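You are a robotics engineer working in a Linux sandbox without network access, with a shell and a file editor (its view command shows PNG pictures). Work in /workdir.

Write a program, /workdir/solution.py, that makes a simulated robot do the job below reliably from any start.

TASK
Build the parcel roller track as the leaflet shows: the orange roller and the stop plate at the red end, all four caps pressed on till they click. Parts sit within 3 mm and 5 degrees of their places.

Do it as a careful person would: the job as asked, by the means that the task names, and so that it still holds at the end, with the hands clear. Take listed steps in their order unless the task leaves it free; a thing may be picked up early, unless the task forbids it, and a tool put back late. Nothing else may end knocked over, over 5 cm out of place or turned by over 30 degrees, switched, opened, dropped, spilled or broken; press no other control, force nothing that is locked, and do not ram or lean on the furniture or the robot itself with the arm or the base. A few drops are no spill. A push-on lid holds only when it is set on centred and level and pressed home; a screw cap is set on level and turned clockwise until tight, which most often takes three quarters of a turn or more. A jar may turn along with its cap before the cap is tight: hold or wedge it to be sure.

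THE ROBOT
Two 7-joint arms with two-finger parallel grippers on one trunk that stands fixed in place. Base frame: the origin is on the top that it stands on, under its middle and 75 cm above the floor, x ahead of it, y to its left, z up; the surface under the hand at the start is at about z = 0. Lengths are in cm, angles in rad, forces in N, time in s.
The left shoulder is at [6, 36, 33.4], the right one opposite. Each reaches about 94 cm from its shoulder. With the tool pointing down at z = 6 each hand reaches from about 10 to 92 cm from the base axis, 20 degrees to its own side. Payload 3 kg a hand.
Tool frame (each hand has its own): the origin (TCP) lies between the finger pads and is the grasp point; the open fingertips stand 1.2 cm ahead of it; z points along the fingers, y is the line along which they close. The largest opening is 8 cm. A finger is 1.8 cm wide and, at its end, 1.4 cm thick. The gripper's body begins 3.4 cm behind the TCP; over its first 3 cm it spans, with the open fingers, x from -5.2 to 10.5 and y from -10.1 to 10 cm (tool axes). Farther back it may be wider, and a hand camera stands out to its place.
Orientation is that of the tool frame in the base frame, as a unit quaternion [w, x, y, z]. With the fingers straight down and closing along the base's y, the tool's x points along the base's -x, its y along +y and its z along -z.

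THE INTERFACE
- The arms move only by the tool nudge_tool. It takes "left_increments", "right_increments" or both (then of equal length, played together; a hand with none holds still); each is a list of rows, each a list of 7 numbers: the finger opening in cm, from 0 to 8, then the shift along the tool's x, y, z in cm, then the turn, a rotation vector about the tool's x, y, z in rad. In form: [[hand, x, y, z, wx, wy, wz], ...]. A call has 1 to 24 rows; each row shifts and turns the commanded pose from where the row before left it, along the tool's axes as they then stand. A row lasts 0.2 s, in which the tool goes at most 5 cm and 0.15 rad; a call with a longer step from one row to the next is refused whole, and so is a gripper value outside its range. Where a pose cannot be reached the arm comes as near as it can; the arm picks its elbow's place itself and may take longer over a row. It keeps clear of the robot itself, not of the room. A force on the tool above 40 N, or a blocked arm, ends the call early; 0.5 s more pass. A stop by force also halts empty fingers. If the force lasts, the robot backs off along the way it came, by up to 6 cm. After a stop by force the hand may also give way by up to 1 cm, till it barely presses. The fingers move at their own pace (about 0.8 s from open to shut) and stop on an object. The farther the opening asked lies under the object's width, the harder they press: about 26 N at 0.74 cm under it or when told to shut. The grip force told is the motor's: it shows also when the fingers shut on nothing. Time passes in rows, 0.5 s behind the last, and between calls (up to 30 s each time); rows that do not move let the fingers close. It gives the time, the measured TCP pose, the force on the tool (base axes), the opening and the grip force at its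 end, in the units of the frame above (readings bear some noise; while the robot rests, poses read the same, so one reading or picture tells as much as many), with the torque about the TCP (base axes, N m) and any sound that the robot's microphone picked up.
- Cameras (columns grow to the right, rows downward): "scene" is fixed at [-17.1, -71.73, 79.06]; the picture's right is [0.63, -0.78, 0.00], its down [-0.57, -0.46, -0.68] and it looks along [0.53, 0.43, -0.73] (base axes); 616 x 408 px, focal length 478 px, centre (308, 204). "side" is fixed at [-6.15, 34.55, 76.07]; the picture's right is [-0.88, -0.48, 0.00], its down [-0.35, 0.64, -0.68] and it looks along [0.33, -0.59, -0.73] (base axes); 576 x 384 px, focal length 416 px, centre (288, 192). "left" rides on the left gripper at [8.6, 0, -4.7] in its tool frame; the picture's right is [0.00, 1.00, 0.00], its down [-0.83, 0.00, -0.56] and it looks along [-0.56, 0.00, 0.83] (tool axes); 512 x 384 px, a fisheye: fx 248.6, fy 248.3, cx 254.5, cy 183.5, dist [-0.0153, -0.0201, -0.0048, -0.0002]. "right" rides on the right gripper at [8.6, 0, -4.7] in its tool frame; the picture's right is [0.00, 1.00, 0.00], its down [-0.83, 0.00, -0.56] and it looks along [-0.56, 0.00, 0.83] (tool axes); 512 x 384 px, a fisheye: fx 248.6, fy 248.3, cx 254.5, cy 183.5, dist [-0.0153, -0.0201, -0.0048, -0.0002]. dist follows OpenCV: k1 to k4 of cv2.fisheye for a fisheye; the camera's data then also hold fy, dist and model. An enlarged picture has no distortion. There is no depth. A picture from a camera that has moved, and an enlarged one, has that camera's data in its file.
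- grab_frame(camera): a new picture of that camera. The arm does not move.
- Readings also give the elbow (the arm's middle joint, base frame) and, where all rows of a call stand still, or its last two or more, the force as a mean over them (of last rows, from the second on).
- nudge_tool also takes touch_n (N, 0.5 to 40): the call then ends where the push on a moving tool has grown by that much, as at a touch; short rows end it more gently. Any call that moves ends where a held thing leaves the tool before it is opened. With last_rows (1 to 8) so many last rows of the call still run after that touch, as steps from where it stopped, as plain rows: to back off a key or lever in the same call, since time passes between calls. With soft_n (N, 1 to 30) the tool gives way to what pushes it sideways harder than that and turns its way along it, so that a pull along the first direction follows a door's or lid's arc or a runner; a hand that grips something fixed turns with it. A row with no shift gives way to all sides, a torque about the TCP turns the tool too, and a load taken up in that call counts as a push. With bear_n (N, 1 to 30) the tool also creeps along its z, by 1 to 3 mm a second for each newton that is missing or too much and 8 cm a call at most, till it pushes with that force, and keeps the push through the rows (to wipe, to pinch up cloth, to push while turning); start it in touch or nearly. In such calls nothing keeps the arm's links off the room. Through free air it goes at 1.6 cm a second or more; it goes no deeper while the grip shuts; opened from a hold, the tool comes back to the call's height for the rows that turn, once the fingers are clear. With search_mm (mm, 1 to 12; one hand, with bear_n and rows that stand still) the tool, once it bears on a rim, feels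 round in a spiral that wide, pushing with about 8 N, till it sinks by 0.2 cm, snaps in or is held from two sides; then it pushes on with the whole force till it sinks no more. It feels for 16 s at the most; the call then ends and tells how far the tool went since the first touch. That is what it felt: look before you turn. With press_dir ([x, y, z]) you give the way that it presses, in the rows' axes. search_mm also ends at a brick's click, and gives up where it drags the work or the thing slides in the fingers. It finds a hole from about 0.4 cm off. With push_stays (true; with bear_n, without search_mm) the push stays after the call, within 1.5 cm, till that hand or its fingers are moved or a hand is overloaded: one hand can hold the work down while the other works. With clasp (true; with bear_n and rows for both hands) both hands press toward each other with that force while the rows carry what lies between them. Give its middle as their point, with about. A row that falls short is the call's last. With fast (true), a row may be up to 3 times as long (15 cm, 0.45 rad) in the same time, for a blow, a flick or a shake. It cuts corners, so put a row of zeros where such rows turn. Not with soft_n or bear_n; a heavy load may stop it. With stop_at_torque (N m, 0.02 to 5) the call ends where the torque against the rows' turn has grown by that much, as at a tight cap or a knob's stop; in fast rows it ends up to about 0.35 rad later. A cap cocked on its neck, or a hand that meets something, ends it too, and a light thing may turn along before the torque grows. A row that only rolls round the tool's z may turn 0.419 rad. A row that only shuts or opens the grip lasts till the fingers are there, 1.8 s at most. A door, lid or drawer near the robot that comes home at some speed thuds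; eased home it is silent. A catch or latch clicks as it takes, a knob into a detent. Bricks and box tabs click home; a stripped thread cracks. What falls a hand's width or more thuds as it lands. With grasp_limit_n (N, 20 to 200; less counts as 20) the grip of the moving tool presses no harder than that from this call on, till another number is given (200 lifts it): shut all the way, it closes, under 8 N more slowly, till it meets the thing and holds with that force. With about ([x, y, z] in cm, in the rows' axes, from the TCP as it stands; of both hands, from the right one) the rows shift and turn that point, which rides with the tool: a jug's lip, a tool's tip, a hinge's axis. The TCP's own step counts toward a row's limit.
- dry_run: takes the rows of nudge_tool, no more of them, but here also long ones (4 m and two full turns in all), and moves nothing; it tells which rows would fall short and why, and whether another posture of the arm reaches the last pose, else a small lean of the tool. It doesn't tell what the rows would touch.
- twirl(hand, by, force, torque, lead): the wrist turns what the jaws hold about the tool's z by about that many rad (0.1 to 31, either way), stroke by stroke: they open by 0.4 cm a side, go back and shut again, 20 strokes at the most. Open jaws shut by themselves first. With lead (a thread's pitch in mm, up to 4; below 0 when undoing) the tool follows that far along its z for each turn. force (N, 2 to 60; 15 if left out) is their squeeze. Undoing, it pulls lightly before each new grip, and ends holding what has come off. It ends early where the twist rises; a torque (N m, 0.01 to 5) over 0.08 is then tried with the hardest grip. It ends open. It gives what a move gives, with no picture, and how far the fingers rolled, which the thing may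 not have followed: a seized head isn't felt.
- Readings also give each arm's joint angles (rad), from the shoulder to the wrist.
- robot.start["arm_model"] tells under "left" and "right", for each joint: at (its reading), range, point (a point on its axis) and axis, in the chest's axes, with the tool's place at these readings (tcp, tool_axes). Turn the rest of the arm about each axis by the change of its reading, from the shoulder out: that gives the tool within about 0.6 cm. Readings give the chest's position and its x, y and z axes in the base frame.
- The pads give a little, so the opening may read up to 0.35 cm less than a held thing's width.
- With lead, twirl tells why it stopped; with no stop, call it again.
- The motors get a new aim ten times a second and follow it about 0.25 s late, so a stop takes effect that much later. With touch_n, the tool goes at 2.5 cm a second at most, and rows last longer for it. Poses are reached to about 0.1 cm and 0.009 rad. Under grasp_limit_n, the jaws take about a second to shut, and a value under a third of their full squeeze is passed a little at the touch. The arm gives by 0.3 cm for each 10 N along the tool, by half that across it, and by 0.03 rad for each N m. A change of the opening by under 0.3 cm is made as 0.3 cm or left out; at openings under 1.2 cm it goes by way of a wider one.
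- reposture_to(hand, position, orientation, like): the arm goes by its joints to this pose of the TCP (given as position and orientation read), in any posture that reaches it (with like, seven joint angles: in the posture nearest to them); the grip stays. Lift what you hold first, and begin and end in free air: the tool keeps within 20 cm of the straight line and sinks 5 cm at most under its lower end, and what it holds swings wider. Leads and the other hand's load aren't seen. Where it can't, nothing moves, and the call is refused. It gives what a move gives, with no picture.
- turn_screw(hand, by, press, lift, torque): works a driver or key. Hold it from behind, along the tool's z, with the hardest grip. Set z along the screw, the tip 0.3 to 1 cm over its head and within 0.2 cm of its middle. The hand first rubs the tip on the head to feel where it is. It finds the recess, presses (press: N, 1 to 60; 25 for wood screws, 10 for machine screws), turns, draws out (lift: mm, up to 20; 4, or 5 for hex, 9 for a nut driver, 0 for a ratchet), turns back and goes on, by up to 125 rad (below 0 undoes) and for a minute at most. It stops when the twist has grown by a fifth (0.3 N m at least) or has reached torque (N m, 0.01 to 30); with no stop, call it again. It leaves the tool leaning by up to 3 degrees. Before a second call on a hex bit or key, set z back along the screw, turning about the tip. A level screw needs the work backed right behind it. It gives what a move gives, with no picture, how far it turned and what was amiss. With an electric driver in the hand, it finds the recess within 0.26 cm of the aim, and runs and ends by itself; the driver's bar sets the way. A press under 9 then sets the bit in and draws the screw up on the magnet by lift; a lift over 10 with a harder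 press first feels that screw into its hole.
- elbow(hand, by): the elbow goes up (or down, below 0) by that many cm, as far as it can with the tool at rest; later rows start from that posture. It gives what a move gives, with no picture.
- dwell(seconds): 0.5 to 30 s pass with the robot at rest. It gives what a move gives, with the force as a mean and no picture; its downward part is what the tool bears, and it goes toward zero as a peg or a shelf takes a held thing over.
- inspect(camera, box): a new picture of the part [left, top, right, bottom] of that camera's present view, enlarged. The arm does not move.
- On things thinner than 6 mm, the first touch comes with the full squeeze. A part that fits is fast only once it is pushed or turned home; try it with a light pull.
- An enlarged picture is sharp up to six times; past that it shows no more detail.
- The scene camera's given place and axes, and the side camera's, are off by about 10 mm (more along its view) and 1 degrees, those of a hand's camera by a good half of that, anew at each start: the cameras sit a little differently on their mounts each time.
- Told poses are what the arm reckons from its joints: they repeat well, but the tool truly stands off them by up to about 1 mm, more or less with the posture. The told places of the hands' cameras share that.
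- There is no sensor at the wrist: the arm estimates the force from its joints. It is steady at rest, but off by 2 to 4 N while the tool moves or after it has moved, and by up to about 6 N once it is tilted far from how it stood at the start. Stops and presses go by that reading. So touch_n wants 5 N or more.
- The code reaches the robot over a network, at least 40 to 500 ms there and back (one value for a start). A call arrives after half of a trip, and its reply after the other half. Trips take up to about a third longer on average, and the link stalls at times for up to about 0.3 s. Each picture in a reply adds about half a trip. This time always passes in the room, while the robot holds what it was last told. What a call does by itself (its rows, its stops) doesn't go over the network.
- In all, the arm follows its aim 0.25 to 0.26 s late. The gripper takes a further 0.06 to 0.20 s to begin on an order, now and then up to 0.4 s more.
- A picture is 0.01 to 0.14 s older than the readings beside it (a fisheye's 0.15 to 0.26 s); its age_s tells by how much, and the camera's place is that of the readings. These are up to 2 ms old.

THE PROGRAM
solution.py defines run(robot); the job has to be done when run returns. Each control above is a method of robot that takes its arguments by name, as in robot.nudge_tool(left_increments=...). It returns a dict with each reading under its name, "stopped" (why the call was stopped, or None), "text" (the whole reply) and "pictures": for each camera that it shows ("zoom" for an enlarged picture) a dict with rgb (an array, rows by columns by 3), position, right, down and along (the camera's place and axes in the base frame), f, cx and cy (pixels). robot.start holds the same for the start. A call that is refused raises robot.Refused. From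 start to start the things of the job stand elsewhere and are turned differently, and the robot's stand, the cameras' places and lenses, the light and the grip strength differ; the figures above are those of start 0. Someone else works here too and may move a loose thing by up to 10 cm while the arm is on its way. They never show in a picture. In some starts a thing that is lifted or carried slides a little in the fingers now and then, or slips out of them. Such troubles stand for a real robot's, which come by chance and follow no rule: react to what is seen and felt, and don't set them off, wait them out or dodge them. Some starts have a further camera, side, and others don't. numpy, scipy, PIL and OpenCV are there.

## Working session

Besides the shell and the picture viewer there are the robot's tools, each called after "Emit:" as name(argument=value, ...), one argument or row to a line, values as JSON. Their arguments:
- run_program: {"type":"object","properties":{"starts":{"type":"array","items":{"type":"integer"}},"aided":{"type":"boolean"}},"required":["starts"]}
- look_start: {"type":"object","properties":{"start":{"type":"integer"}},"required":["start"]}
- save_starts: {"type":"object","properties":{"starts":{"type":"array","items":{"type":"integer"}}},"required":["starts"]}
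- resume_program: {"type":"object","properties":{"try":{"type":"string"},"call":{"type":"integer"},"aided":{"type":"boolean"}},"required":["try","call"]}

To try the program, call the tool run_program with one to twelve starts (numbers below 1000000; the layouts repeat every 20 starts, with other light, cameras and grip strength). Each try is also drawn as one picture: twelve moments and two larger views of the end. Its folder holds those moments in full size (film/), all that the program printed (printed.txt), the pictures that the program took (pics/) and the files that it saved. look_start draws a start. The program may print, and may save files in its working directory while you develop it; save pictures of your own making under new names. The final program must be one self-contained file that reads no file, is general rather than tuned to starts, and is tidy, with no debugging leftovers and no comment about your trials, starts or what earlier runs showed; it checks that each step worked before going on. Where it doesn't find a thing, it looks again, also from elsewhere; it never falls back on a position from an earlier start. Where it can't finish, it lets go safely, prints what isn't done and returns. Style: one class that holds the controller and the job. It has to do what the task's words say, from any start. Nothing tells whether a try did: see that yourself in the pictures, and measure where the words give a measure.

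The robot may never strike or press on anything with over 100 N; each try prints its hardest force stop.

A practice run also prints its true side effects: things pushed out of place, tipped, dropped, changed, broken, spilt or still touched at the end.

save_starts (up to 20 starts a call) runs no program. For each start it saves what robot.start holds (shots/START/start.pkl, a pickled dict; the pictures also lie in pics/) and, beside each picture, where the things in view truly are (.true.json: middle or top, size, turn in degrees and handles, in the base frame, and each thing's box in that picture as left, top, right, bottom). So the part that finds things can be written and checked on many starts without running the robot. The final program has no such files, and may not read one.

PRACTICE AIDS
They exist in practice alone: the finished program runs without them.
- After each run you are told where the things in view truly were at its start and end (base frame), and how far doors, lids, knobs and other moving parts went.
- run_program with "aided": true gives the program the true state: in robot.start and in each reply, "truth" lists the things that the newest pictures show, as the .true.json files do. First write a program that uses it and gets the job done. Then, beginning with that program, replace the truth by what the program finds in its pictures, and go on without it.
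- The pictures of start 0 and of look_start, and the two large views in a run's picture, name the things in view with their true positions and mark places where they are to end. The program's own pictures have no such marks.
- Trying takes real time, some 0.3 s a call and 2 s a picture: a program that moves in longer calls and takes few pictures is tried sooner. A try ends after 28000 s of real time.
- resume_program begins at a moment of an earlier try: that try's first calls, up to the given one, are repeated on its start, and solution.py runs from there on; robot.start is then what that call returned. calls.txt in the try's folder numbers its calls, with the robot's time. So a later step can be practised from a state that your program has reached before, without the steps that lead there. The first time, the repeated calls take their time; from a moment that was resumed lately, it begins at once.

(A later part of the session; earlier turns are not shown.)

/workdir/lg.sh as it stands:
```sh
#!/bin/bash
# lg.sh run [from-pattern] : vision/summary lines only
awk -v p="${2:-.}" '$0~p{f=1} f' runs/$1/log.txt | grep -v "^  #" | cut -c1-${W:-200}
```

Emit:
run_program(
  starts=[0,1,3,7],
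  aided=true,
)

```text
start 0: the program ran to its end; ended at 476 s after 399 calls; force stops 0; side effects: none; picture: runs/020_start0/film.png
truly, at the start (base frame, cm): slotted rail middle [29.8, -4.0, 2.0], turned 0.0 degrees; yellow guide bar middle [29.8, 6.4, 1.7], turned 0.0 degrees; slotted rail middle [29.8, 1.2, 2.0], turned 0.0 degrees; yellow guide bar middle [29.8, 11.6, 1.7], turned 0.0 degrees; blue roller middle [22.4, -45.6, 2.1], turned -90.0 degrees; blue roller middle [22.4, -58.6, 2.1], turned -90.0 degrees; blue roller middle [37.2, -45.6, 2.1], turned -90.0 degrees; blue roller middle [37.2, -52.1, 2.1], turned -90.0 degrees; orange brake roller middle [22.4, -52.1, 2.1], turned -90.0 degrees; red stop plate middle [40.3, -13.5, 3.9], turned 0.0 degrees; green ramp middle [39.2, -33.0, 2.2], turned 0.0 degrees; push cap middle [34.8, -10.0, 1.5], turned -90.0 degrees; push cap middle [36.8, -21.0, 1.5], turned 55.0 degrees; push cap middle [34.8, -32.5, 1.5], turned -90.0 degrees; push cap middle [33.6, -35.8, 1.5], turned 94.0 degrees; track leaflet middle [55.2, -24.0, 13.3], turned -90.0 degrees
truly, at the end (base frame, cm): slotted rail middle [29.5, -24.0, 2.8], turned 90.0 degrees; yellow guide bar middle [27.2, 7.9, 1.7], turned 0.0 degrees; slotted rail middle [17.8, -24.0, 2.8], turned 90.0 degrees; yellow guide bar middle [29.8, 11.6, 1.7], turned 0.0 degrees; blue roller middle [23.6, -15.4, 3.3], turned -90.0 degrees; blue roller middle [23.6, -28.4, 3.3], turned -90.0 degrees; blue roller middle [23.6, -19.8, 3.3], turned -90.0 degrees; blue roller middle [23.6, -24.1, 3.3], turned -90.0 degrees; orange brake roller middle [23.6, -32.6, 3.3], turned -90.0 degrees; red stop plate middle [40.3, -13.5,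 3.9], turned 0.0 degrees; green ramp middle [23.7, -11.2, 4.5], turned -90.0 degrees; push cap middle [34.8, -10.0, 1.5], turned -90.0 degrees; push cap middle [36.8, -21.0, 1.5], turned 55.0 degrees; push cap middle [34.8, -32.5, 1.5], turned -90.0 degrees; push cap middle [33.6, -35.8, 1.5], turned 93.0 degrees; track board middle [29.8, -24.0, 1.3], turned -90.0 degrees
done 7 /15 !! place #334 the part is not in its seat 
 !! do_step #399 the part was not found 0.34/-51 0.48/116 0.98/237 1.00/246 0.95/226 0.90/200
 Not done: the part was not found ['ramp', 'stop plate', 'guide bar', 'guide bar', 'cap', 'cap', 'cap', 'cap']

start 1: the program ran to its end; ended at 721 s after 604 calls; force stops 0; side effects: none; picture: runs/020_start1/film.png
truly, at the start (base frame, cm): slotted rail middle [29.8, -4.0, 2.0], turned 0.0 degrees; yellow guide bar middle [29.8, 6.4, 1.7], turned 0.0 degrees; slotted rail middle [29.8, 1.2, 2.0], turned 0.0 degrees; yellow guide bar middle [36.4, 11.9, 1.7], turned 1.0 degrees; blue roller middle [22.4, -45.6, 2.1], turned -90.0 degrees; blue roller middle [22.4, -58.6, 2.1], turned -90.0 degrees; blue roller middle [37.2, -45.6, 2.1], turned -90.0 degrees; blue roller middle [37.2, -52.1, 2.1], turned -90.0 degrees; orange brake roller middle [22.4, -52.1, 2.1], turned -90.0 degrees; red stop plate middle [40.3, -13.5, 3.9], turned 0.0 degrees; green ramp middle [39.2, -33.0, 2.2], turned 0.0 degrees; push cap middle [34.4, -7.0, 1.5], turned -178.0 degrees; push cap middle [36.8, -18.1, 1.5], turned 14.0 degrees; push cap middle [34.8, -32.5, 1.5], turned -90.0 degrees; push cap middle [34.8, -38.0, 1.5], turned -90.0 degrees; track leaflet middle [55.2, -24.0, 13.3], turned -90.0 degrees
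truly, at the end (base frame, cm): slotted rail middle [29.5, -24.1, 2.8], turned 90.0 degrees; yellow guide bar middle [29.5, -24.1, 5.3], turned 90.0 degrees; slotted rail middle [17.8, -24.1, 2.8], turned 90.0 degrees; yellow guide bar middle [17.8, -23.9, 5.3], turned 90.0 degrees; blue roller middle [23.7, -15.5, 3.3], turned -90.0 degrees; blue roller middle [23.6, -24.1, 3.3], turned -90.0 degrees; blue roller middle [23.7, -19.8, 3.3], turned -90.0 degrees; blue roller middle [23.6, -28.4, 3.3], turned -90.0 degrees; orange brake roller middle [23.6, -32.7, 3.3], turned -90.0 degrees; red stop plate middle [23.7, -35.7, 4.5], turned -90.0 degrees; green ramp middle [23.7, -11.4, 3.0], turned -90.0 degrees; push cap middle [34.4, -7.0, 1.5], turned -178.0 degrees; push cap middle [36.8, -18.1, 1.5], turned 14.0 degrees; push cap middle [34.8, -32.5, 1.5], turned -90.0 degrees; push cap middle [34.8, -38.0, 1.5], turned -90.0 degrees; track bed middle [23.6, -24.0, 4.1], turned -90.0 degrees
truly, parts that move: right drawer of the table slides from 0 (shut) to 310 (open) mm: 0 at the start, 0 to 0 on the way, 0 at the end
done 11 /15 !! place #369 the part does not go into its seat 1.00/148 0.99/140 1.00/136 0.89/181
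 !! do_step #604 no way to take the part 
 Not done: no way to take the part ['cap', 'cap', 'cap', 'cap']

start 3: the program ran to its end; ended at 520 s after 427 calls; force stops 3, the hardest at 50 N; side effects: none; picture: runs/020_start3/film.png
truly, at the start (base frame, cm): slotted rail middle [29.8, -4.0, 2.0], turned 0.0 degrees; yellow guide bar middle [29.8, 6.4, 1.7], turned 0.0 degrees; slotted rail middle [29.8, 1.2, 2.0], turned 0.0 degrees; yellow guide bar middle [38.1, 13.0, 1.7], turned 5.0 degrees; blue roller middle [22.4, -45.6, 2.1], turned -90.0 degrees; blue roller middle [22.4, -58.6, 2.1], turned -90.0 degrees; blue roller middle [37.2, -45.6, 2.1], turned -90.0 degrees; blue roller middle [37.2, -52.1, 2.1], turned -90.0 degrees; orange brake roller middle [22.4, -52.1, 2.1], turned -90.0 degrees; red stop plate middle [40.3, -13.5, 3.9], turned 0.0 degrees; green ramp middle [39.2, -33.0, 2.2], turned 0.0 degrees; push cap middle [33.8, -8.0, 1.5], turned 114.0 degrees; push cap middle [34.8, -15.5, 1.5], turned -90.0 degrees; push cap middle [34.8, -32.5, 1.5], turned -90.0 degrees; push cap middle [33.8, -41.0, 1.5], turned -150.0 degrees; track leaflet middle [55.2, -24.0, 13.3], turned -90.0 degrees
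truly, at the end (base frame, cm): slotted rail middle [29.5, -24.0, 2.8], turned 90.0 degrees; yellow guide bar middle [17.8, -23.9, 5.3], turned 90.0 degrees; slotted rail middle [17.8, -24.0, 2.8], turned 90.0 degrees; yellow guide bar middle [38.4, 10.9, 1.3], turned 3.0 degrees; blue roller middle [23.7, -15.5, 3.3], turned -90.0 degrees; blue roller middle [23.7, -28.4, 3.3], turned -90.0 degrees; blue roller middle [23.7, -19.8, 3.3], turned -90.0 degrees; blue roller middle [23.6, -24.0, 3.3], turned -90.0 degrees; orange brake roller middle [23.6, -32.6, 3.3], turned -90.0 degrees; red stop plate middle [23.7, -35.6, 4.5], turned -90.0 degrees; green ramp middle [23.6, -11.3, 3.0], turned -90.0 degrees; push cap middle [33.8, -8.0, 1.5], turned 114.0 degrees; push cap middle [34.8, -15.5, 1.5], turned -90.0 degrees; push cap middle [34.8, -32.5, 1.5], turned -90.0 degrees; push cap middle [33.8, -41.0, 1.5], turned -150.0 degrees; track bed middle [23.6, -24.0, 4.1], turned -90.0 degrees
done 10 /15 !! travel #343 the arm was stopped on its way 
 !! travel #369 the arm was stopped on its way 
 !! do_step #427 no way to take the part 
 Not done: no way to take the part ['guide bar', 'cap', 'cap', 'cap', 'cap']

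start 7: the program ran to its end; ended at 911 s after 722 calls; force stops 0; side effects: none; picture: runs/020_start7/film.png
truly, at the start (base frame, cm): slotted rail middle [29.8, -4.0, 2.0], turned 0.0 degrees; yellow guide bar middle [29.8, 6.4, 1.7], turned 0.0 degrees; slotted rail middle [29.8, 1.2, 2.0], turned 0.0 degrees; yellow guide bar middle [29.8, 11.6, 1.7], turned 0.0 degrees; blue roller middle [22.4, -45.6, 2.1], turned -90.0 degrees; blue roller middle [22.4, -58.6, 2.1], turned -90.0 degrees; blue roller middle [37.2, -45.6, 2.1], turned -90.0 degrees; blue roller middle [37.2, -52.1, 2.1], turned -90.0 degrees; orange brake roller middle [22.4, -52.1, 2.1], turned -90.0 degrees; red stop plate middle [40.3, -13.5, 3.9], turned 0.0 degrees; green ramp middle [41.6, -27.9, 2.2], turned 6.0 degrees; push cap middle [37.5, -9.7, 1.5], turned 93.0 degrees; push cap middle [36.0, -19.3, 1.5], turned -54.0 degrees; push cap middle [34.8, -32.5, 1.5], turned -90.0 degrees; push cap middle [34.8, -38.0, 1.5], turned -90.0 degrees; track leaflet middle [55.2, -24.0, 13.3], turned -90.0 degrees
truly, at the end (base frame, cm): slotted rail middle [29.5, -23.9, 2.8], turned 90.0 degrees; yellow guide bar middle [29.5, -24.0, 5.3], turned 90.0 degrees; slotted rail middle [17.7, -24.0, 2.8], turned 90.0 degrees; yellow guide bar middle [17.7, -23.9, 5.3], turned 90.0 degrees; blue roller middle [23.6, -15.3, 3.3], turned -90.0 degrees; blue roller middle [23.6, -19.7, 3.3], turned -90.0 degrees; blue roller middle [23.6, -28.3, 3.3], turned -90.0 degrees; blue roller middle [23.7, -23.9, 3.3], turned -90.0 degrees; orange brake roller middle [23.6, -32.6, 3.3], turned -90.0 degrees; red stop plate middle [23.6, -35.5, 4.5], turned -90.0 degrees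; green ramp middle [23.6, -11.3, 3.0], turned -90.0 degrees; push cap middle [17.8, -10.6, 7.3], turned -177.0 degrees; push cap middle [29.4, -37.4, 7.3], turned -88.0 degrees; push cap middle [29.4, -10.6, 7.3], turned 0.0 degrees; push cap middle [17.8, -37.4, 7.3], turned -50.0 degrees; track leaflet middle [55.2, -24.0, 13.3], turned -90.0 degrees
done 15 /15 !! place #533 the part does not go into its seat 1.00/131 1.00/131 1.00/131 0.99/213
```

```bash
cd /workdir; echo == 0; awk '/workable_plan ramp/{f=1} f' runs/020_start0/log.txt | head -32 | cut -c1-210
```

```text
== 0
workable_plan ramp[29.84 1.09 2.15] y0.0 t0.0 cost 7.5 take[29.14 1.09 2.60][180 -0 0] put[24.29 -11.38 5.78][-0 0 -0] hold[0.70 -0.00 0.45] 
workable_plan ramp[29.84 1.09 2.15] y180.0 t0.0 cost 4.6 take[30.54 1.09 2.60][0 -0 0] put[24.29 -11.38 5.78][-0 0 -0] hold[0.70 -0.00 0.45] 
workable_plan ramp[39.11 -33.06 2.31] y-90.2 t0.0 cost 4.0 take[39.09 -29.56 2.99][90 -0 -6] put[33.34 1.09 2.60][0 -0 0] hold[3.50 -0.00 0.45] 
  #269 320s [39.07 -29.57 8.96][90 -0 -6] F[-1 -2 -0] op5.52 J[1.0 -0.0 -0.8 3.0 -0.2 0.1 -1.2] 
  #272 323s [39.18 -29.59 6.44][90 0 -6] F[1 -0 -1] op5.52 J[0.6 0.1 -0.2 2.9 0.5 -0.0 -1.7] 
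  #273 326s [39.00 -29.70 2.83][90 0 -6] F[-0 -0 0] op5.52 J[0.2 0.3 0.2 2.9 0.5 -0.2 -1.8] 
  #274 327s [39.02 -29.67 2.92][90 0 -6] F[1 -1 2] op4.26 J[0.2 0.3 0.1 2.9 0.5 -0.1 -1.8] 
  #275 329s [38.98 -29.69 5.40][90 0 -6] F[0 -0 -3] op4.23 J[0.4 0.2 -0.1 2.9 0.6 -0.1 -1.8] 
pick True 0.98/208  T[39.0, -33.0, 4.6] y0.0 t3 
  #277 335s [33.41 1.13 6.50][0 -0 -0] F[-1 -0 -2] op4.23 J[1.3 0.3 -0.3 2.5 0.3 0.3 0.7] 
locate_held 0.91/156 0.91/156 0.91/156 0.91/156 0.91/156 0.91/156 0.86/218 ramp[30.03 1.10 5.77] y179.8 t2.4 grip[3.38 -0.05 0.68][179.9 0.1 -2.3] T[30.0, 1.2, 5.7] y-90.0 t2 
  #282 338s [33.28 1.18 4.85][0 0 -2] F[1 -1 -2] op4.23 J[1.3 0.4 -0.3 2.5 0.3 0.4 0.7] 
  #283 341s [33.21 1.19 2.92][0 0 -2] F[-2 0 -1] op4.23 J[1.3 0.4 -0.3 2.5 0.3 0.3 0.7] stopped in row 12 (right hand): TOUCH
  #284 342s [33.21 1.19 2.92][0 0 -2] F[-2 0 -0] op5.22 J[1.3 0.4 -0.3 2.5 0.4 0.3 0.7] 
  #285 344s [33.15 1.18 7.86][0 0 -2] F[-1 -1 -2] op5.22 J[1.4 0.3 -0.4 2.5 0.2 0.4 0.8] 
workable_plan ramp[29.84 1.09 2.15] y180.0 t0.0 cost 5.0 take[30.54 1.09 2.60][0 -0 0] put[24.29 -11.38 5.78][-0 0 -0] hold[0.70 -0.00 0.45] 
  #289 348s [30.63 1.06 8.58][0 -0 -0] F[-1 -2 -1] op5.22 J[1.4 0.2 -0.4 2.6 0.2 0.4 0.8] 
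  #292 350s [30.50 1.26 6.13][0 0 0] F[-1 -1 -1] op5.22 J[1.4 0.3 -0.3 2.6 0.3 0.3 0.7] 
  #293 353s [30.58 1.23 2.69][0 -0 0] F[-1 0 -0] op5.22 J[1.3 0.4 -0.2 2.5 0.4 0.2 0.7] 
  #294 354s [30.56 1.25 2.58][0 -0 0] F[-1 -0 -0] op4.17 J[1.3 0.4 -0.2 2.5 0.4 0.2 0.7] 
  #295 356s [30.53 1.19 5.14][0 -0 0] F[-1 0 -3] op4.17 J[1.4 0.3 -0.3 2.5 0.4 0.3 0.7] 
pick True 0.96/256  T[29.8, 1.2, 4.7] y-90.0 t0 
  #297 360s [24.30 -11.39 7.52][0 0 -0] F[-1 -1 -3] op4.17 J[1.4 -0.0 -0.5 3.0 -0.0 0.2 0.9] 
locate_held 0.92/174 0.93/176 0.94/178 0.93/176 0.93/176 0.93/176 0.89/305 ramp[23.54 -11.46 7.14] y-179.8 t0.8 grip[0.76 -0.07 0.40][179.9 -0.2 0.4] T[23.6, -11.4, 7.1] y-90.0 t1 
locate_track 0.88/326 0.89/329 0.87/205 [23.54 -24.13 1.48] y-90.1 t0.2 
  #302 363s [24.35 -11.29 6.72][-0 0 0] F[-1 -1 -2] op4.17 J[1.4 0.0 -0.4 3.0 0.2 0.1 0.8] 
  #303 364s [24.26 -11.35 6.70][-0 0 0] F[-1 0 -2] op4.17 J[1.4 0.0 -0.4 3.0 0.2 0.1 0.8] 
  #304 366s [24.33 -11.44 5.89][-0 0 0] F[0 0 3] op4.17 J[1.4 0.1 -0.3 3.0 0.5 0.1 0.6] 
locate_held 0.81/120 0.81/120 0.81/120 0.80/115 0.82/122 0.80/115 0.78/211 ramp[23.59 -11.49 5.55] y179.9 t2.9 grip[0.73 -0.05 0.34][179.9 -2.5 0.4] T[23.6, -11.4, 5.5] y-90.0 t3 
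slot_in False h2.53 
  #309 370s [24.32 -11.34 7.44][-0 -3 0] F[-1 -0 -2] op4.17 J[1.7 0.0 -0.8 3.0 -0.3 0.1 1.1] 
locate_held 0.87/167 0.88/169 0.87/167 0.88/169 0.88/169 0.89/173 0.88/320 ramp[23.61 -11.42 7.02] y179.7 t0.1 grip[0.73 -0.10 0.38][180.0 -2.7 0.5] T[23.6, -11.3, 7.0] y-90.0 t0 
```

```bash
cd /workdir && echo == 3; awk '/#33[0-9] /{f=1} f' runs/020_start3/log.txt | head -52 | cut -c1-260
```

```text
== 3
  #335 415s [32.25 6.46 8.41][1 36 0] F[-2 3 1] op2.50 J[0.5 0.5 0.4 2.1 0.3 1.0 0.6] 
  #338 418s [32.35 6.34 6.04][1 36 0] F[-1 1 -0] op2.50 J[0.5 0.6 0.4 2.1 0.3 1.0 0.6] 
  #339 421s [32.30 6.32 2.55][1 36 0] F[-1 2 1] op2.50 J[0.5 0.7 0.3 2.1 0.3 0.9 0.6] 
  #340 422s [32.29 6.32 2.54][0 36 0] F[-1 2 1] op1.40 J[0.5 0.7 0.3 2.1 0.3 0.9 0.6] 
  #341 424s [32.32 6.31 5.08][0 36 0] F[-2 2 -2] op1.40 J[0.5 0.6 0.4 2.1 0.3 0.9 0.6] 
pick True 1.00/201  T[29.8, 6.3, 4.2] y0.0 t0 
  #343 426s [30.30 1.72 11.45][15 36 1] F[-0 4 -1] op0.00 J[0.5 0.4 0.4 2.2 0.2 1.1 0.5] stopped in row 7 (right hand): the held thing left the tool
!! travel #343 the arm was stopped on its way 
guide bar: the arm was stopped on its way
  #344 427s [30.30 1.71 11.45][15 36 1] F[-1 3 -1] op0.00 J[0.5 0.4 0.4 2.2 0.2 1.1 0.5] 
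  #345 428s [30.28 1.68 15.46][15 36 1] F[-2 2 -3] op0.00 J[0.5 0.3 0.4 2.2 0.3 1.2 0.5] 
  #347 431s [36.05 3.98 26.03][-0 34 -0] F[-0 2 -2] op0.00 J[0.4 0.2 0.4 2.0 0.4 1.4 0.7] 
  #351 435s [35.95 -23.99 25.90][-0 34 -0] F[-2 3 -2] op0.00 J[0.2 -0.2 0.1 2.5 0.2 1.5 0.2] 
  #355 439s [36.07 -51.96 25.89][-0 34 -0] F[-1 3 -1] op0.00 J[-0.1 -0.2 -0.2 2.4 -0.2 1.5 -0.3] 
survey leaflet [45.65 -23.98 0.47] y-89.8 t0.2; guide bar[29.11 3.98 1.65] y5.2 t0.3; guide bar[38.12 13.00 1.68] y5.1 t0.2; cap[33.92 -41.06 1.56] y127.1 t0.0; cap[34.90 -32.55 1.54] y127.0 t0.0; cap[33.86 -8.06 1.48] y-0.0 t0.0; cap[34.87 -15.57 1.51] y0.8 t
workable_plan guide bar[38.12 13.00 1.68] y5.1 t0.2 cost 3.7 take[40.59 13.22 2.53][5 36 0] put[17.81 -21.60 6.18][90 36 -0] hold[1.51 0.00 2.14] 
  #361 449s [40.58 13.27 9.03][5 36 0] F[-0 3 -0] op2.50 J[0.6 0.8 0.3 1.6 0.2 1.3 0.7] 
  #364 452s [40.63 13.25 5.91][5 36 0] F[-0 2 -1] op2.50 J[0.6 0.8 0.3 1.6 0.2 1.2 0.7] 
  #365 454s [40.63 13.11 2.54][5 36 0] F[-0 2 1] op2.50 J[0.6 0.9 0.3 1.6 0.2 1.2 0.6] 
  #366 456s [40.61 13.13 2.54][5 36 0] F[0 1 0] op1.40 J[0.6 0.9 0.3 1.6 0.2 1.2 0.6] 
  #367 458s [40.65 13.08 5.03][5 36 0] F[-1 3 -4] op1.40 J[0.6 0.8 0.3 1.6 0.2 1.2 0.6] 
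pick True 1.00/203  T[38.1, 12.8, 4.2] y5.0 t0 
  #369 459s [40.68 13.10 9.74][5 36 0] F[0 2 -2] op0.00 J[0.6 0.8 0.3 1.6 0.2 1.3 0.7] stopped in row 3 (right hand): the held thing left the tool
!! travel #369 the arm was stopped on its way 
guide bar: the arm was stopped on its way
  #370 460s [40.68 13.08 9.73][5 36 0] F[0 2 -2] op0.00 J[0.6 0.8 0.3 1.6 0.2 1.3 0.7] 
  #371 461s [40.67 13.09 13.73][5 36 0] F[-0 2 -2] op0.00 J[0.6 0.7 0.3 1.6 0.2 1.3 0.7] 
  #373 464s [35.97 4.00 26.04][0 34 0] F[-1 3 -1] op0.00 J[0.4 0.2 0.4 2.0 0.3 1.4 0.7] 
  #377 468s [35.97 -24.03 26.02][0 34 -0] F[-0 3 -0] op0.00 J[0.2 -0.2 0.1 2.5 0.2 1.5 0.2] 
  #381 472s [35.84 -52.06 25.89][0 34 0] F[-1 2 -1] op0.00 J[-0.1 -0.2 -0.2 2.4 -0.2 1.5 -0.3] 
survey leaflet [45.63 -23.97 0.51] y-89.8 t0.2; guide bar[29.11 3.97 1.65] y5.2 t0.3; guide bar[38.51 11.16 0.40] y3.3 t0.3; cap[33.93 -41.03 1.62] y63.0 t0.0; cap[34.89 -32.53 1.59] y0.7 t0.0; cap[33.87 -8.07 1.55] y-0.0 t0.0; cap[34.88 -15.58 1.56] y0.7 t0.0
workable_plan guide bar[29.11 3.97 1.65] y5.2 t0.3 cost 3.8 take[31.57 4.19 2.51][5 36 0] put[17.81 -21.60 6.18][90 36 -0] hold[1.51 0.00 2.14] 
  #387 481s [31.68 4.16 8.40][5 35 0] F[-1 1 0] op2.50 J[0.5 0.5 0.4 2.1 0.3 1.0 0.6] 
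  #390 484s [31.53 4.19 6.02][5 36 -0] F[-1 3 -0] op2.50 J[0.5 0.5 0.3 2.1 0.3 1.0 0.6] 
  #391 487s [31.72 4.25 2.53][5 35 0] F[-2 2 0] op2.50 J[0.5 0.6 0.3 2.1 0.3 0.9 0.5] 
  #392 488s [31.72 4.25 2.53][5 36 0] F[-2 2 0] op1.40 J[0.5 0.6 0.3 2.1 0.3 0.9 0.5] 
  #393 490s [31.69 4.23 5.06][5 36 0] F[-0 1 -4] op1.40 J[0.5 0.6 0.3 2.1 0.3 1.0 0.5] 
pick True 1.00/203  T[29.1, 4.0, 4.2] y5.0 t0 
  #395 494s [20.08 -21.57 10.77][90 36 0] F[-0 2 -1] op1.40 J[0.6 -0.2 0.5 3.0 -0.3 0.9 -0.3] 
locate_held 1.00/181 1.00/181 1.00/182 1.00/294 guide bar[19.98 -24.32 10.02] y90.4 t0.2 grip[1.79 0.11 2.22][-0.3 36.2 -0.1] T[20.0, -24.2, 9.9] y90.0 t0 
locate_track 0.90/364 0.90/360 0.85/239 [23.66 -24.01 1.38] y-89.7 t0.2 
  #400 498s [17.78 -21.34 9.86][90 36 -0] F[0 1 -1] op1.40 J[0.6 -0.2 0.5 3.0 -0.2 0.9 -0.3] 
  #401 499s [17.88 -21.21 9.83][90 36 -0] F[-1 1 -1] op1.40 J[0.6 -0.2 0.5 3.0 -0.2 0.9 -0.3] 
  #402 501s [17.84 -21.30 8.53][90 37 0] F[-1 1 -1] op1.40 J[0.6 -0.1 0.5 3.0 -0.3 0.8 -0.2] 
locate_held 0.97/171 0.97/171 0.97/171 0.98/288 guide bar[17.75 -24.02 7.79] y90.4 t0.3 grip[1.74 0.10 2.22][-0.4 36.6 -0.3] T[17.8, -23.9, 7.7] y90.0 t1 
  #407 506s [17.83 -21.30 6.14][90 37 -0] F[0 2 -1] op1.40 J[0.6 0.0 0.5 3.0 -0.5 0.8 -0.1] stopped in row 11 (right hand): TOUCH
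thread True h0.11 
  #408 507s [17.82 -21.31 6.14][90 37 -0] F[0 2 -0] op2.90 J[0.6 0.0 0.5 3.0 -0.5 0.8 -0.1] 
  #409 509s [17.80 -21.30 11.11][90 36 -0] F[-1 1 -1] op2.90 J[0.6 -0.2 0.5 3.0 -0.2 0.9 -0.3] 
  #413 512s [24.83 -21.31 13.11][90 37 -1] F[-2 2 0] op2.90 J[0.5 -0.2 0.4 2.9 -0.4 1.0 -0.4] 
seated True 0.98/385 0.98/387 guide bar[17.77 -23.97 5.38] y90.4 t0.1 off[0.05 0.04 0.13] T[17.8, -23.9, 5.3] y90.0 t0 
workable_plan NONE 
```

```bash
cd /workdir && echo == 0; awk '/#309 /{f=1} f' runs/020_start0/log.txt | sed -n '3,40p' | cut -c1-210; grep "^survey" runs/020_start0/log.txt | tail -1 | cut -c1-400
```

```text
== 0
locate_track 0.90/339 0.90/342 0.92/225 [23.53 -24.15 1.48] y-90.1 t0.2 
  #314 373s [24.29 -11.40 6.73][0 -2 1] F[-0 0 -2] op4.17 J[1.7 0.1 -0.7 3.0 0.1 0.1 0.9] 
  #315 374s [24.27 -11.39 6.64][-0 -3 0] F[-1 0 -1] op4.17 J[1.7 0.1 -0.7 3.0 0.1 0.1 0.9] 
  #316 376s [24.23 -11.32 6.00][-0 -2 0] F[-0 -2 4] op4.17 J[1.5 0.1 -0.4 3.0 0.3 0.0 0.8] 
locate_held 0.75/120 0.74/118 0.74/117 0.74/117 0.74/118 0.74/117 0.73/221 ramp[23.53 -11.34 5.64] y179.8 t1.8 grip[0.70 -0.03 0.33][179.9 -4.0 0.4] T[23.5, -11.3, 5.6] y-90.0 t2 
slot_in True h2.62 
  #321 379s [24.21 -11.31 5.87][-0 -3 0] F[-0 -0 1] op4.65 J[1.5 0.1 -0.5 3.0 0.3 0.0 0.8] 
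  #322 381s [24.31 -11.32 10.77][-0 -2 0] F[-2 0 -2] op4.65 J[1.8 -0.2 -1.0 3.0 -0.8 0.3 1.5] 
  #325 dry right hand would fall short: row 1 (row 1: joint 4 at its end (1 is at the shoulder); short by 2.0 cm and 0.0 rad; another posture of the arm reaches the last pose)
  #327 384s [24.34 -4.31 12.84][-0 -2 0] F[1 -1 -0] op4.65 J[2.0 -0.2 -1.1 2.8 -0.5 0.4 1.4] 
  #330 387s [24.30 -11.31 10.74][-0 -2 0] F[-0 0 -2] op4.65 J[1.8 -0.2 -1.0 3.0 -0.8 0.3 1.5] 
  #331 388s [24.30 -11.29 10.74][-0 -2 0] F[-0 0 -2] op0.00 J[1.8 -0.2 -1.0 3.0 -0.8 0.3 1.5] 
  #332 390s [23.51 -12.10 8.80][-0 -2 0] F[-1 -1 -0] op0.00 J[1.8 -0.1 -1.1 3.0 -0.7 0.2 1.5] 
  #333 392s [23.60 -12.03 7.55][-0 -2 0] F[-0 -1 -1] op0.00 J[1.9 -0.0 -1.1 3.0 -0.5 0.1 1.3] stopped in row 6 (right hand): TOUCH
  #334 393s [23.55 -12.04 11.60][-0 -2 0] F[-2 -1 -1] op0.00 J[1.7 -0.3 -1.0 3.0 -0.8 0.4 1.5] 
press_from_above h1.78 [] 
seated False  ramp[23.62 -11.38 4.49] y179.8 t14.8 off[0.26 0.08 3.09] T[23.7, -11.2, 4.5] y-90.0 t15 
!! place #334 the part is not in its seat 
ramp: the part is not in its seat
  #335 394s [23.55 -12.04 11.59][-0 -2 0] F[-2 -1 -1] op0.39 J[1.7 -0.3 -1.0 3.0 -0.8 0.4 1.5] 
  #336 396s [23.55 -12.09 15.58][-0 -2 0] F[-1 -0 -3] op0.39 J[1.6 -0.6 -0.9 3.0 -0.8 0.7 1.5] 
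  #338 399s [35.95 -24.05 26.03][-0 34 0] F[0 1 -1] op0.39 J[1.6 -0.8 -1.3 2.5 -0.4 1.5 0.8] 
  #342 403s [35.87 4.04 25.99][0 34 0] F[-0 -0 -2] op0.39 J[2.7 -0.6 -1.8 2.0 -0.1 1.3 1.1] 
  #346 409s [36.16 -51.96 26.13][0 34 -0] F[0 1 -1] op0.39 J[1.1 -0.9 -1.3 2.4 -0.7 1.8 0.3] 
survey leaflet [45.47 -24.16 0.42] y-89.9 t0.4; stop plate[40.23 -13.64 3.83] y89.9 t0.4; guide bar[27.09 7.77 1.81] y0.0 t0.3; guide bar[29.73 11.43 1.82] y-0.1 t0.0; cap[33.48 -35.91 1.54] y-0.0 t0.0; cap[36.
  #350 416s [33.08 -30.09 32.07][-0 20 0] F[-1 0 -1] op0.39 J[1.2 -1.0 -0.9 2.6 -0.5 1.6 0.8] 
  #351 419s [33.08 -30.11 32.10][-1 20 0] F[-1 -0 -1] op0.39 J[0.1 -0.6 0.1 2.6 0.1 1.5 0.1] 
  #353 421s [35.96 -23.92 25.97][0 34 0] F[-1 -0 -1] op0.39 J[0.1 -0.2 0.2 2.5 0.2 1.5 0.2] 
  #357 425s [36.01 -52.08 26.01][0 34 0] F[0 1 0] op0.39 J[-0.2 -0.2 -0.2 2.4 -0.2 1.5 -0.3] 
  #361 431s [36.09 3.99 25.91][0 34 0] F[1 1 -1] op0.39 J[0.4 0.2 0.4 2.0 0.3 1.4 0.7] 
survey leaflet [45.50 -24.17 0.43] y-90.0 t0.4; stop plate[40.25 -13.68 3.86] y90.1 t0.3; guide bar[27.10 7.88 1.71] y-0.1 t0.5; guide bar[29.79 11.43 1.80] y-0.0 t0.1; cap[33.51 -35.91 1.58] y-0.2 t0.0; cap[34
  #365 437s [36.02 4.05 26.01][0 34 0] F[1 1 -2] op0.39 J[0.4 0.2 0.4 2.0 0.3 1.4 0.7] 
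  #369 441s [35.93 -24.07 26.18][-0 34 -0] F[0 1 -0] op0.39 J[0.1 -0.2 0.2 2.5 0.2 1.5 0.2] 
  #373 446s [35.95 -52.01 26.06][0 34 0] F[-1 1 -0] op0.39 J[-0.2 -0.2 -0.2 2.4 -0.2 1.5 -0.3] 
survey leaflet [45.51 -24.19 0.43] y-90.0 t0.4; stop plate[40.25 -13.72 3.87] y90.1 t0.3; guide bar[27.10 7.89 1.67] y-0.2 t0.4; guide bar[29.77 11.42 1.79] y-0.2 t0.1; cap[33.52 -35.93 1.56] y0.0 t0.0; cap[36.
  #377 452s [35.97 -52.00 25.98][0 34 0] F[-0 1 0] op0.39 J[-0.2 -0.2 -0.2 2.4 -0.2 1.5 -0.3] 
  #381 456s [35.94 -23.99 25.95][-0 33 -0] F[-0 -0 -1] op0.39 J[0.1 -0.2 0.2 2.5 0.2 1.5 0.2] 
  #385 460s [36.02 4.02 26.01][0 34 0] F[1 0 1] op0.39 J[0.4 0.2 0.4 2.0 0.3 1.4 0.7] 
survey leaflet [45.52 -24.20 0.41] y-90.0 t0.5; stop plate[40.24 -13.71 3.91] y90.0 t0.2; guide bar[27.14 7.78 1.76] y-0.1 t0.3; guide bar[29.78 11.44 1.78] y-0.1 t0.0; cap[33.51 -35.92 1.55] y0.1 t0.0; cap[34.71 -32.63 1.56] y-0.1 t0.0; cap[34.73 -10.16 1.57] y0.2 t0.0; cap[36.70 -21.17 1.56] y-0.0 t0.0 (2.8s)
```

```bash
cd /workdir && echo == 1; awk '/#32[0-9] /{f=1} f' runs/020_start1/log.txt | head -24 | cut -c1-200; echo ...;  awk '/workable_plan cap/{f=1} f' runs/020_start1/log.txt | grep -v "^  #.*s \[" | head -40 | cut -c1-200
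```

```text
== 1
  #320 422s [26.90 -35.66 7.96][-2 29 -3] F[-0 -1 1] op0.59 J[-0.8 -0.1 0.9 3.0 0.1 0.8 -0.0] stopped in row 10 (right hand): TOUCH
locate_held 0.96/149 0.95/125 0.98/90 0.95/148 stop plate[23.59 -35.52 5.46] y-0.1 t0.1 grip[1.70 0.27 3.76][-1.5 28.6 -3.6] T[23.6, -35.8, 5.5] y-90.0 t3 
slot_in False h0.97 
  #325 427s [26.92 -35.58 10.97][-2 29 -4] F[-1 -1 -2] op0.59 J[-0.7 -0.3 0.9 3.0 0.3 0.9 -0.1] 
locate_held 0.98/151 0.98/151 0.98/148 0.98/164 stop plate[23.60 -35.45 8.47] y-0.1 t0.3 grip[1.70 0.28 3.77][-1.6 28.6 -3.6] T[23.6, -35.7, 8.6] y-90.0 t4 
locate_track 0.91/365 0.91/365 0.93/326 [23.59 -23.90 1.36] y-90.1 t0.1 
  #330 431s [27.02 -35.66 10.23][-2 29 -3] F[-0 -1 0] op0.59 J[-0.7 -0.3 0.9 3.0 0.2 0.9 -0.1] 
  #331 434s [27.03 -35.57 7.83][-1 28 -4] F[-1 1 2] op0.59 J[-0.8 -0.1 0.9 3.0 0.1 0.7 -0.0] stopped in row 11 (right hand): TOUCH
locate_held 0.97/105 0.96/159 0.95/126 0.92/146 stop plate[23.66 -35.41 5.31] y0.1 t0.1 grip[1.66 0.32 3.75][-1.5 28.6 -3.6] T[23.7, -35.7, 5.4] y-90.0 t3 
slot_in False h0.86 
  #336 439s [26.98 -35.66 11.01][-2 29 -4] F[-1 -2 -1] op0.59 J[-0.7 -0.3 0.9 3.0 0.2 0.9 -0.1] 
locate_held 0.98/153 0.98/153 0.99/149 0.98/164 stop plate[23.68 -35.52 8.53] y0.0 t0.5 grip[1.66 0.29 3.77][-1.5 28.8 -3.6] T[23.7, -35.8, 8.6] y-90.0 t3 
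locate_track 0.92/374 0.91/368 0.97/316 [23.61 -23.90 1.37] y-90.1 t0.1 
  #341 442s [26.75 -35.64 10.24][-2 29 -3] F[-1 -1 1] op0.59 J[-0.7 -0.3 0.9 3.0 0.2 0.9 -0.1] 
  #342 445s [26.87 -35.67 7.93][-1 29 -3] F[-2 -1 2] op0.59 J[-0.8 -0.1 0.9 3.0 0.1 0.7 -0.0] stopped in row 10 (right hand): TOUCH
locate_held 0.97/103 0.99/106 0.95/97 0.95/229 stop plate[23.64 -35.53 5.40] y0.0 t0.5 grip[1.61 0.30 3.77][-1.6 29.0 -3.6] T[23.6, -35.8, 5.5] y-90.0 t3 
slot_in False h0.94 
  #347 450s [26.73 -35.72 11.10][-2 29 -4] F[-2 -1 -2] op0.59 J[-0.7 -0.3 0.8 3.0 0.2 0.9 -0.1] 
locate_held 0.98/106 0.97/104 0.96/103 0.97/164 stop plate[23.51 -35.56 8.55] y0.1 t0.3 grip[1.56 0.31 3.78][-1.7 29.4 -3.6] T[23.5, -35.9, 8.7] y-90.0 t4 
locate_track 0.93/369 0.93/370 0.96/300 [23.58 -23.88 1.38] y-90.1 t0.1 
  #352 454s [27.02 -35.62 10.27][-2 29 -4] F[-2 -2 1] op0.59 J[-0.7 -0.2 0.9 3.0 0.2 0.9 -0.1] 
  #353 457s [27.00 -35.63 7.97][-2 30 -3] F[-1 -2 0] op0.59 J[-0.8 -0.1 0.9 3.0 0.1 0.8 -0.0] stopped in row 11 (right hand): TOUCH
locate_held 0.97/103 0.97/102 0.96/99 0.94/236 stop plate[23.80 -35.48 5.45] y-0.3 t0.4 grip[1.52 0.31 3.77][-1.5 29.5 -3.5] T[23.8, -35.8, 5.5] y-90.0 t3 
slot_in False h0.98 
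...
```

```bash
cd /workdir && W=190 ./lg.sh 020_start1 "place #369" | cut -c1-190 | grep -v "locate_" | head -40; awk '/workable_plan NONE/{f=1} f' runs/020_start1/log.txt | grep dry | cut -c1-220 | awk 'NR%6==1' | head -8
```

```text
!! place #369 the part does not go into its seat 1.00/148 0.99/140 1.00/136 0.89/181
stop plate: the part does not go into its seat
survey leaflet [45.54 -23.89 0.37] y-90.2 t0.1; stop plate[40.23 -14.14 3.81] y90.0 t0.4; guide bar[29.77 6.57 1.64] y-0.1 t0.2; guide bar[36.39 11.94 1.77] y0.4 t0.1; cap[34.71 -32.41 1.47]
workable_plan stop plate[40.23 -14.14 3.81] y90.0 t0.4 cost 2.9 take[40.20 -11.00 6.37][88 28 -5] put[26.66 -35.46 7.01][-0 28 -0] hold[1.57 0.00 3.74] 
pick True 1.00/115  T[40.4, -14.1, 6.5] y0.0 t4 
slot_in False h0.96 
slot_in False h1.00 
slot_in True h-0.03 
seated True 0.83/221 0.92/334 stop plate[23.72 -35.54 4.50] y-0.1 t2.9 off[0.12 0.02 0.05] T[23.8, -35.7, 4.5] y-90.0 t3 
workable_plan guide bar[36.39 11.94 1.77] y0.4 t0.1 cost 3.4 take[38.86 11.96 2.61][0 36 0] put[17.69 -21.37 6.11][90 36 0] hold[1.51 0.00 2.14] 
pick True 1.00/220  T[36.4, 11.8, 4.2] y0.0 t0 
thread True h-0.10 
seated True 0.99/328 0.94/376 guide bar[17.77 -23.80 5.30] y89.8 t0.3 off[0.08 0.06 0.11] T[17.8, -23.9, 5.3] y90.0 t0 
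workable_plan guide bar[29.77 6.57 1.64] y-0.1 t0.2 cost 2.4 take[31.39 6.56 2.51][-0 24 0] put[29.39 -22.24 6.11][90 24 0] hold[1.13 0.00 1.46] 
pick True 1.00/213  T[29.8, 6.4, 4.2] y0.0 t1 
thread False h2.71 
thread False h3.14 
thread False h3.24 
thread True h-0.09 
seated True 0.98/369 0.99/425 guide bar[29.47 -23.98 5.31] y89.8 t0.4 off[0.11 0.05 0.10] T[29.5, -24.1, 5.3] y90.0 t0 
workable_plan NONE (1.8s)
workable_plan NONE 
workable_plan NONE 
workable_plan NONE 
workable_plan NONE 
!! do_step #604 no way to take the part 
Not done: no way to take the part ['cap', 'cap', 'cap', 'cap']
cpu 44 real 1151
  #564 dry right hand would fall short: row 12 (row 12: the arm would meet the robot's body; short by 3.0 cm and 0.017 rad; another posture of the arm reaches the last pose)
  #576 dry right hand would fall short: row 12 (row 12: the arm would meet the robot's body; short by 3.2 cm and 0.087 rad; another posture of the arm reaches the last pose)
  #587 dry right hand would fall short: row 5, 6, 7 (row 5: joint 1, 2 at its end (1 is at the shoulder); short by 6.4 cm and 0.262 rad; another posture of the arm reaches the last pose)
  #594 dry right hand would fall short: row 12 (row 12: the arm would meet the robot's body; short by 2.7 cm and 0.0 rad; another posture of the arm reaches the last pose)
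```

```bash
cd /workdir && awk '/workable_plan cap/{f=1} f' runs/020_start7/log.txt | grep -v "^  #[0-9]* [0-9]*s .*\] $" | grep -v " dry " | cut -c1-210 | head -60
```

```text
workable_plan cap[34.79 -38.07 1.55] y0.2 t0.0 cost 9.9 take[34.96 -38.22 2.35][-40 49 -0] put[18.01 -37.42 8.54][-0 49 -0] hold[-0.45 0.00 0.69] 
pick True 1.00/64  T[34.8, -38.0, 3.9] y-90.0 t0 
locate_held 0.89/42 0.87/40 0.94/43 0.79/64 cap[19.50 -37.50 9.74] y0.1 t0.4 grip[-0.41 -0.09 0.78][-0.0 48.7 -0.0] T[19.4, -37.4, 9.7] y-50.0 t0 
locate_track 0.90/331 0.91/340 0.88/278 [23.76 -24.06 1.41] y-90.1 t0.2 
put_on_pin True h0.47 [] 
  #625 760s [18.31 -37.45 9.73][-0 49 -0] F[-0 -2 1] op0.00 J[1.9 0.3 -1.8 3.0 0.2 1.1 -0.2] stopped in row 15 (right hand): TOUCH
  #626 762s [18.48 -37.43 9.55][-0 49 -0] F[-0 -2 17] op0.00 J[1.9 0.2 -1.8 3.0 0.2 1.1 -0.2] heard: snap
press_from_above h-0.05 ['snap'] 
seated True 1.00/74 1.00/77 cap[17.90 -37.48 7.29] y-0.1 t0.2 off[0.01 0.04 0.01] T[17.8, -37.4, 7.3] y-50.0 t0 
workable_plan cap[37.57 -9.80 1.57] y-0.1 t0.0 cost 1.6 take[37.72 -9.80 2.43][-0 30 -0] put[17.85 -10.47 8.13][90 30 0] hold[-0.30 0.00 0.82] (1.9s)
pick True 0.97/71  T[37.5, -9.7, 3.9] y93.0 t0 
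locate_held 1.00/51 1.00/51 1.00/51 0.97/97 cap[17.97 -8.85 9.86] y89.5 t0.4 grip[-0.21 -0.05 0.86][-0.1 29.8 -0.2] T[17.9, -8.8, 9.8] y-177.0 t1 
locate_track 0.82/292 0.82/294 0.80/203 [23.66 -24.10 1.44] y-90.1 t0.2 
  #654 804s [17.80 -10.36 8.32][90 30 -0] F[-0 1 0] op1.91 J[0.6 0.1 0.6 2.8 -0.3 0.8 -0.1] stopped in row 10 (right hand): TOUCH
  #655 810s [17.88 -10.38 8.30][90 30 0] F[-0 1 2] op1.91 J[0.6 0.1 0.6 2.8 -0.3 0.8 -0.1] the right tool went since the first touch: [0.06, -0.03, 0.02] stopped in row 4 (right hand): it sank and bears again, 
  #656 815s [17.78 -10.41 8.14][90 30 -0] F[1 1 1] op1.91 J[0.6 0.1 0.6 2.8 -0.3 0.8 -0.1] the right tool went since the first touch: [-0.07, -0.02, -0.12] heard: snap stopped in row 4 (right hand): it sank and
put_on_pin True h-0.01 ['snap'] 
seated True 0.84/108 0.84/109 cap[17.84 -10.65 7.35] y89.9 t0.2 off[0.03 0.02 0.05] T[17.8, -10.6, 7.3] y-177.0 t0 
workable_plan cap[36.01 -19.43 1.54] y-0.3 t0.0 cost 3.7 take[36.13 -19.43 2.42][-0 22 0] put[29.58 -37.51 8.14][-30 22 -0] hold[-0.22 0.00 0.86] 
pick True 1.00/80  T[36.0, -19.3, 4.0] y-55.0 t0 
locate_held 1.00/51 1.00/52 1.00/52 1.00/104 cap[31.10 -38.41 9.73] y-29.9 t0.5 grip[-0.30 0.00 0.85][-0.0 21.9 -0.1] T[31.0, -38.3, 9.7] y-85.0 t1 
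locate_track 0.68/210 0.69/214 0.81/197 [23.66 -24.03 1.39] y-90.2 t0.2 
  #682 848s [29.58 -37.49 8.36][-30 22 0] F[-0 -1 1] op1.91 J[-0.1 -0.1 -0.0 3.0 0.2 0.6 0.2] stopped in row 9 (right hand): TOUCH
  #683 852s [29.53 -37.53 8.37][-30 22 0] F[-1 -1 -1] op1.91 J[-0.1 -0.1 -0.0 3.0 0.2 0.6 0.2] the right tool went since the first touch: [-0.03, -0.05, 0.02] stopped in row 4 (right hand): it sank and bears ag
  #684 858s [29.51 -37.47 8.21][-30 22 0] F[0 -2 -1] op1.91 J[-0.1 -0.1 -0.0 3.0 0.3 0.6 0.2] the right tool went since the first touch: [-0.05, 0.06, -0.13] heard: snap stopped in row 4 (right hand): it sank a
put_on_pin True h0.08 ['snap'] 
seated True 1.00/134 1.00/134 cap[29.48 -37.47 7.31] y-30.2 t0.2 off[0.00 0.03 0.07] T[29.4, -37.4, 7.3] y-88.0 t0 
workable_plan cap[34.80 -32.56 1.53] y-0.2 t0.0 cost 1.8 take[34.95 -32.56 2.39][-0 30 -0] put[29.55 -10.50 8.09][90 30 0] hold[-0.30 0.00 0.82] 
pick True 0.77/44  T[34.8, -32.5, 4.0] y-90.0 t0 
locate_held 1.00/48 0.97/46 0.97/46 0.94/88 cap[29.58 -9.05 9.75] y89.8 t0.1 grip[-0.15 -0.06 0.89][0.0 30.2 0.1] T[29.5, -9.0, 9.7] y0.0 t0 
locate_track 0.74/249 0.74/249 0.67/123 [23.66 -24.06 1.43] y-90.1 t0.2 
  #711 892s [29.46 -10.34 8.32][90 30 0] F[1 -0 1] op1.91 J[0.5 0.2 0.5 2.6 -0.5 0.9 -0.2] stopped in row 9 (right hand): TOUCH
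  #712 898s [29.41 -10.32 8.19][90 30 -0] F[1 -0 0] op1.91 J[0.5 0.2 0.5 2.6 -0.5 0.9 -0.2] the right tool went since the first touch: [-0.06, 0.0, -0.09] heard: snap stopped in row 4 (right hand): it sank and 
put_on_pin True h0.10 ['snap'] 
seated True 0.82/113 0.83/118 cap[29.47 -10.67 7.34] y89.9 t0.2 off[0.02 0.07 0.10] T[29.4, -10.6, 7.3] y0.0 t0 
The track is built.
cpu 49 real 1424
```

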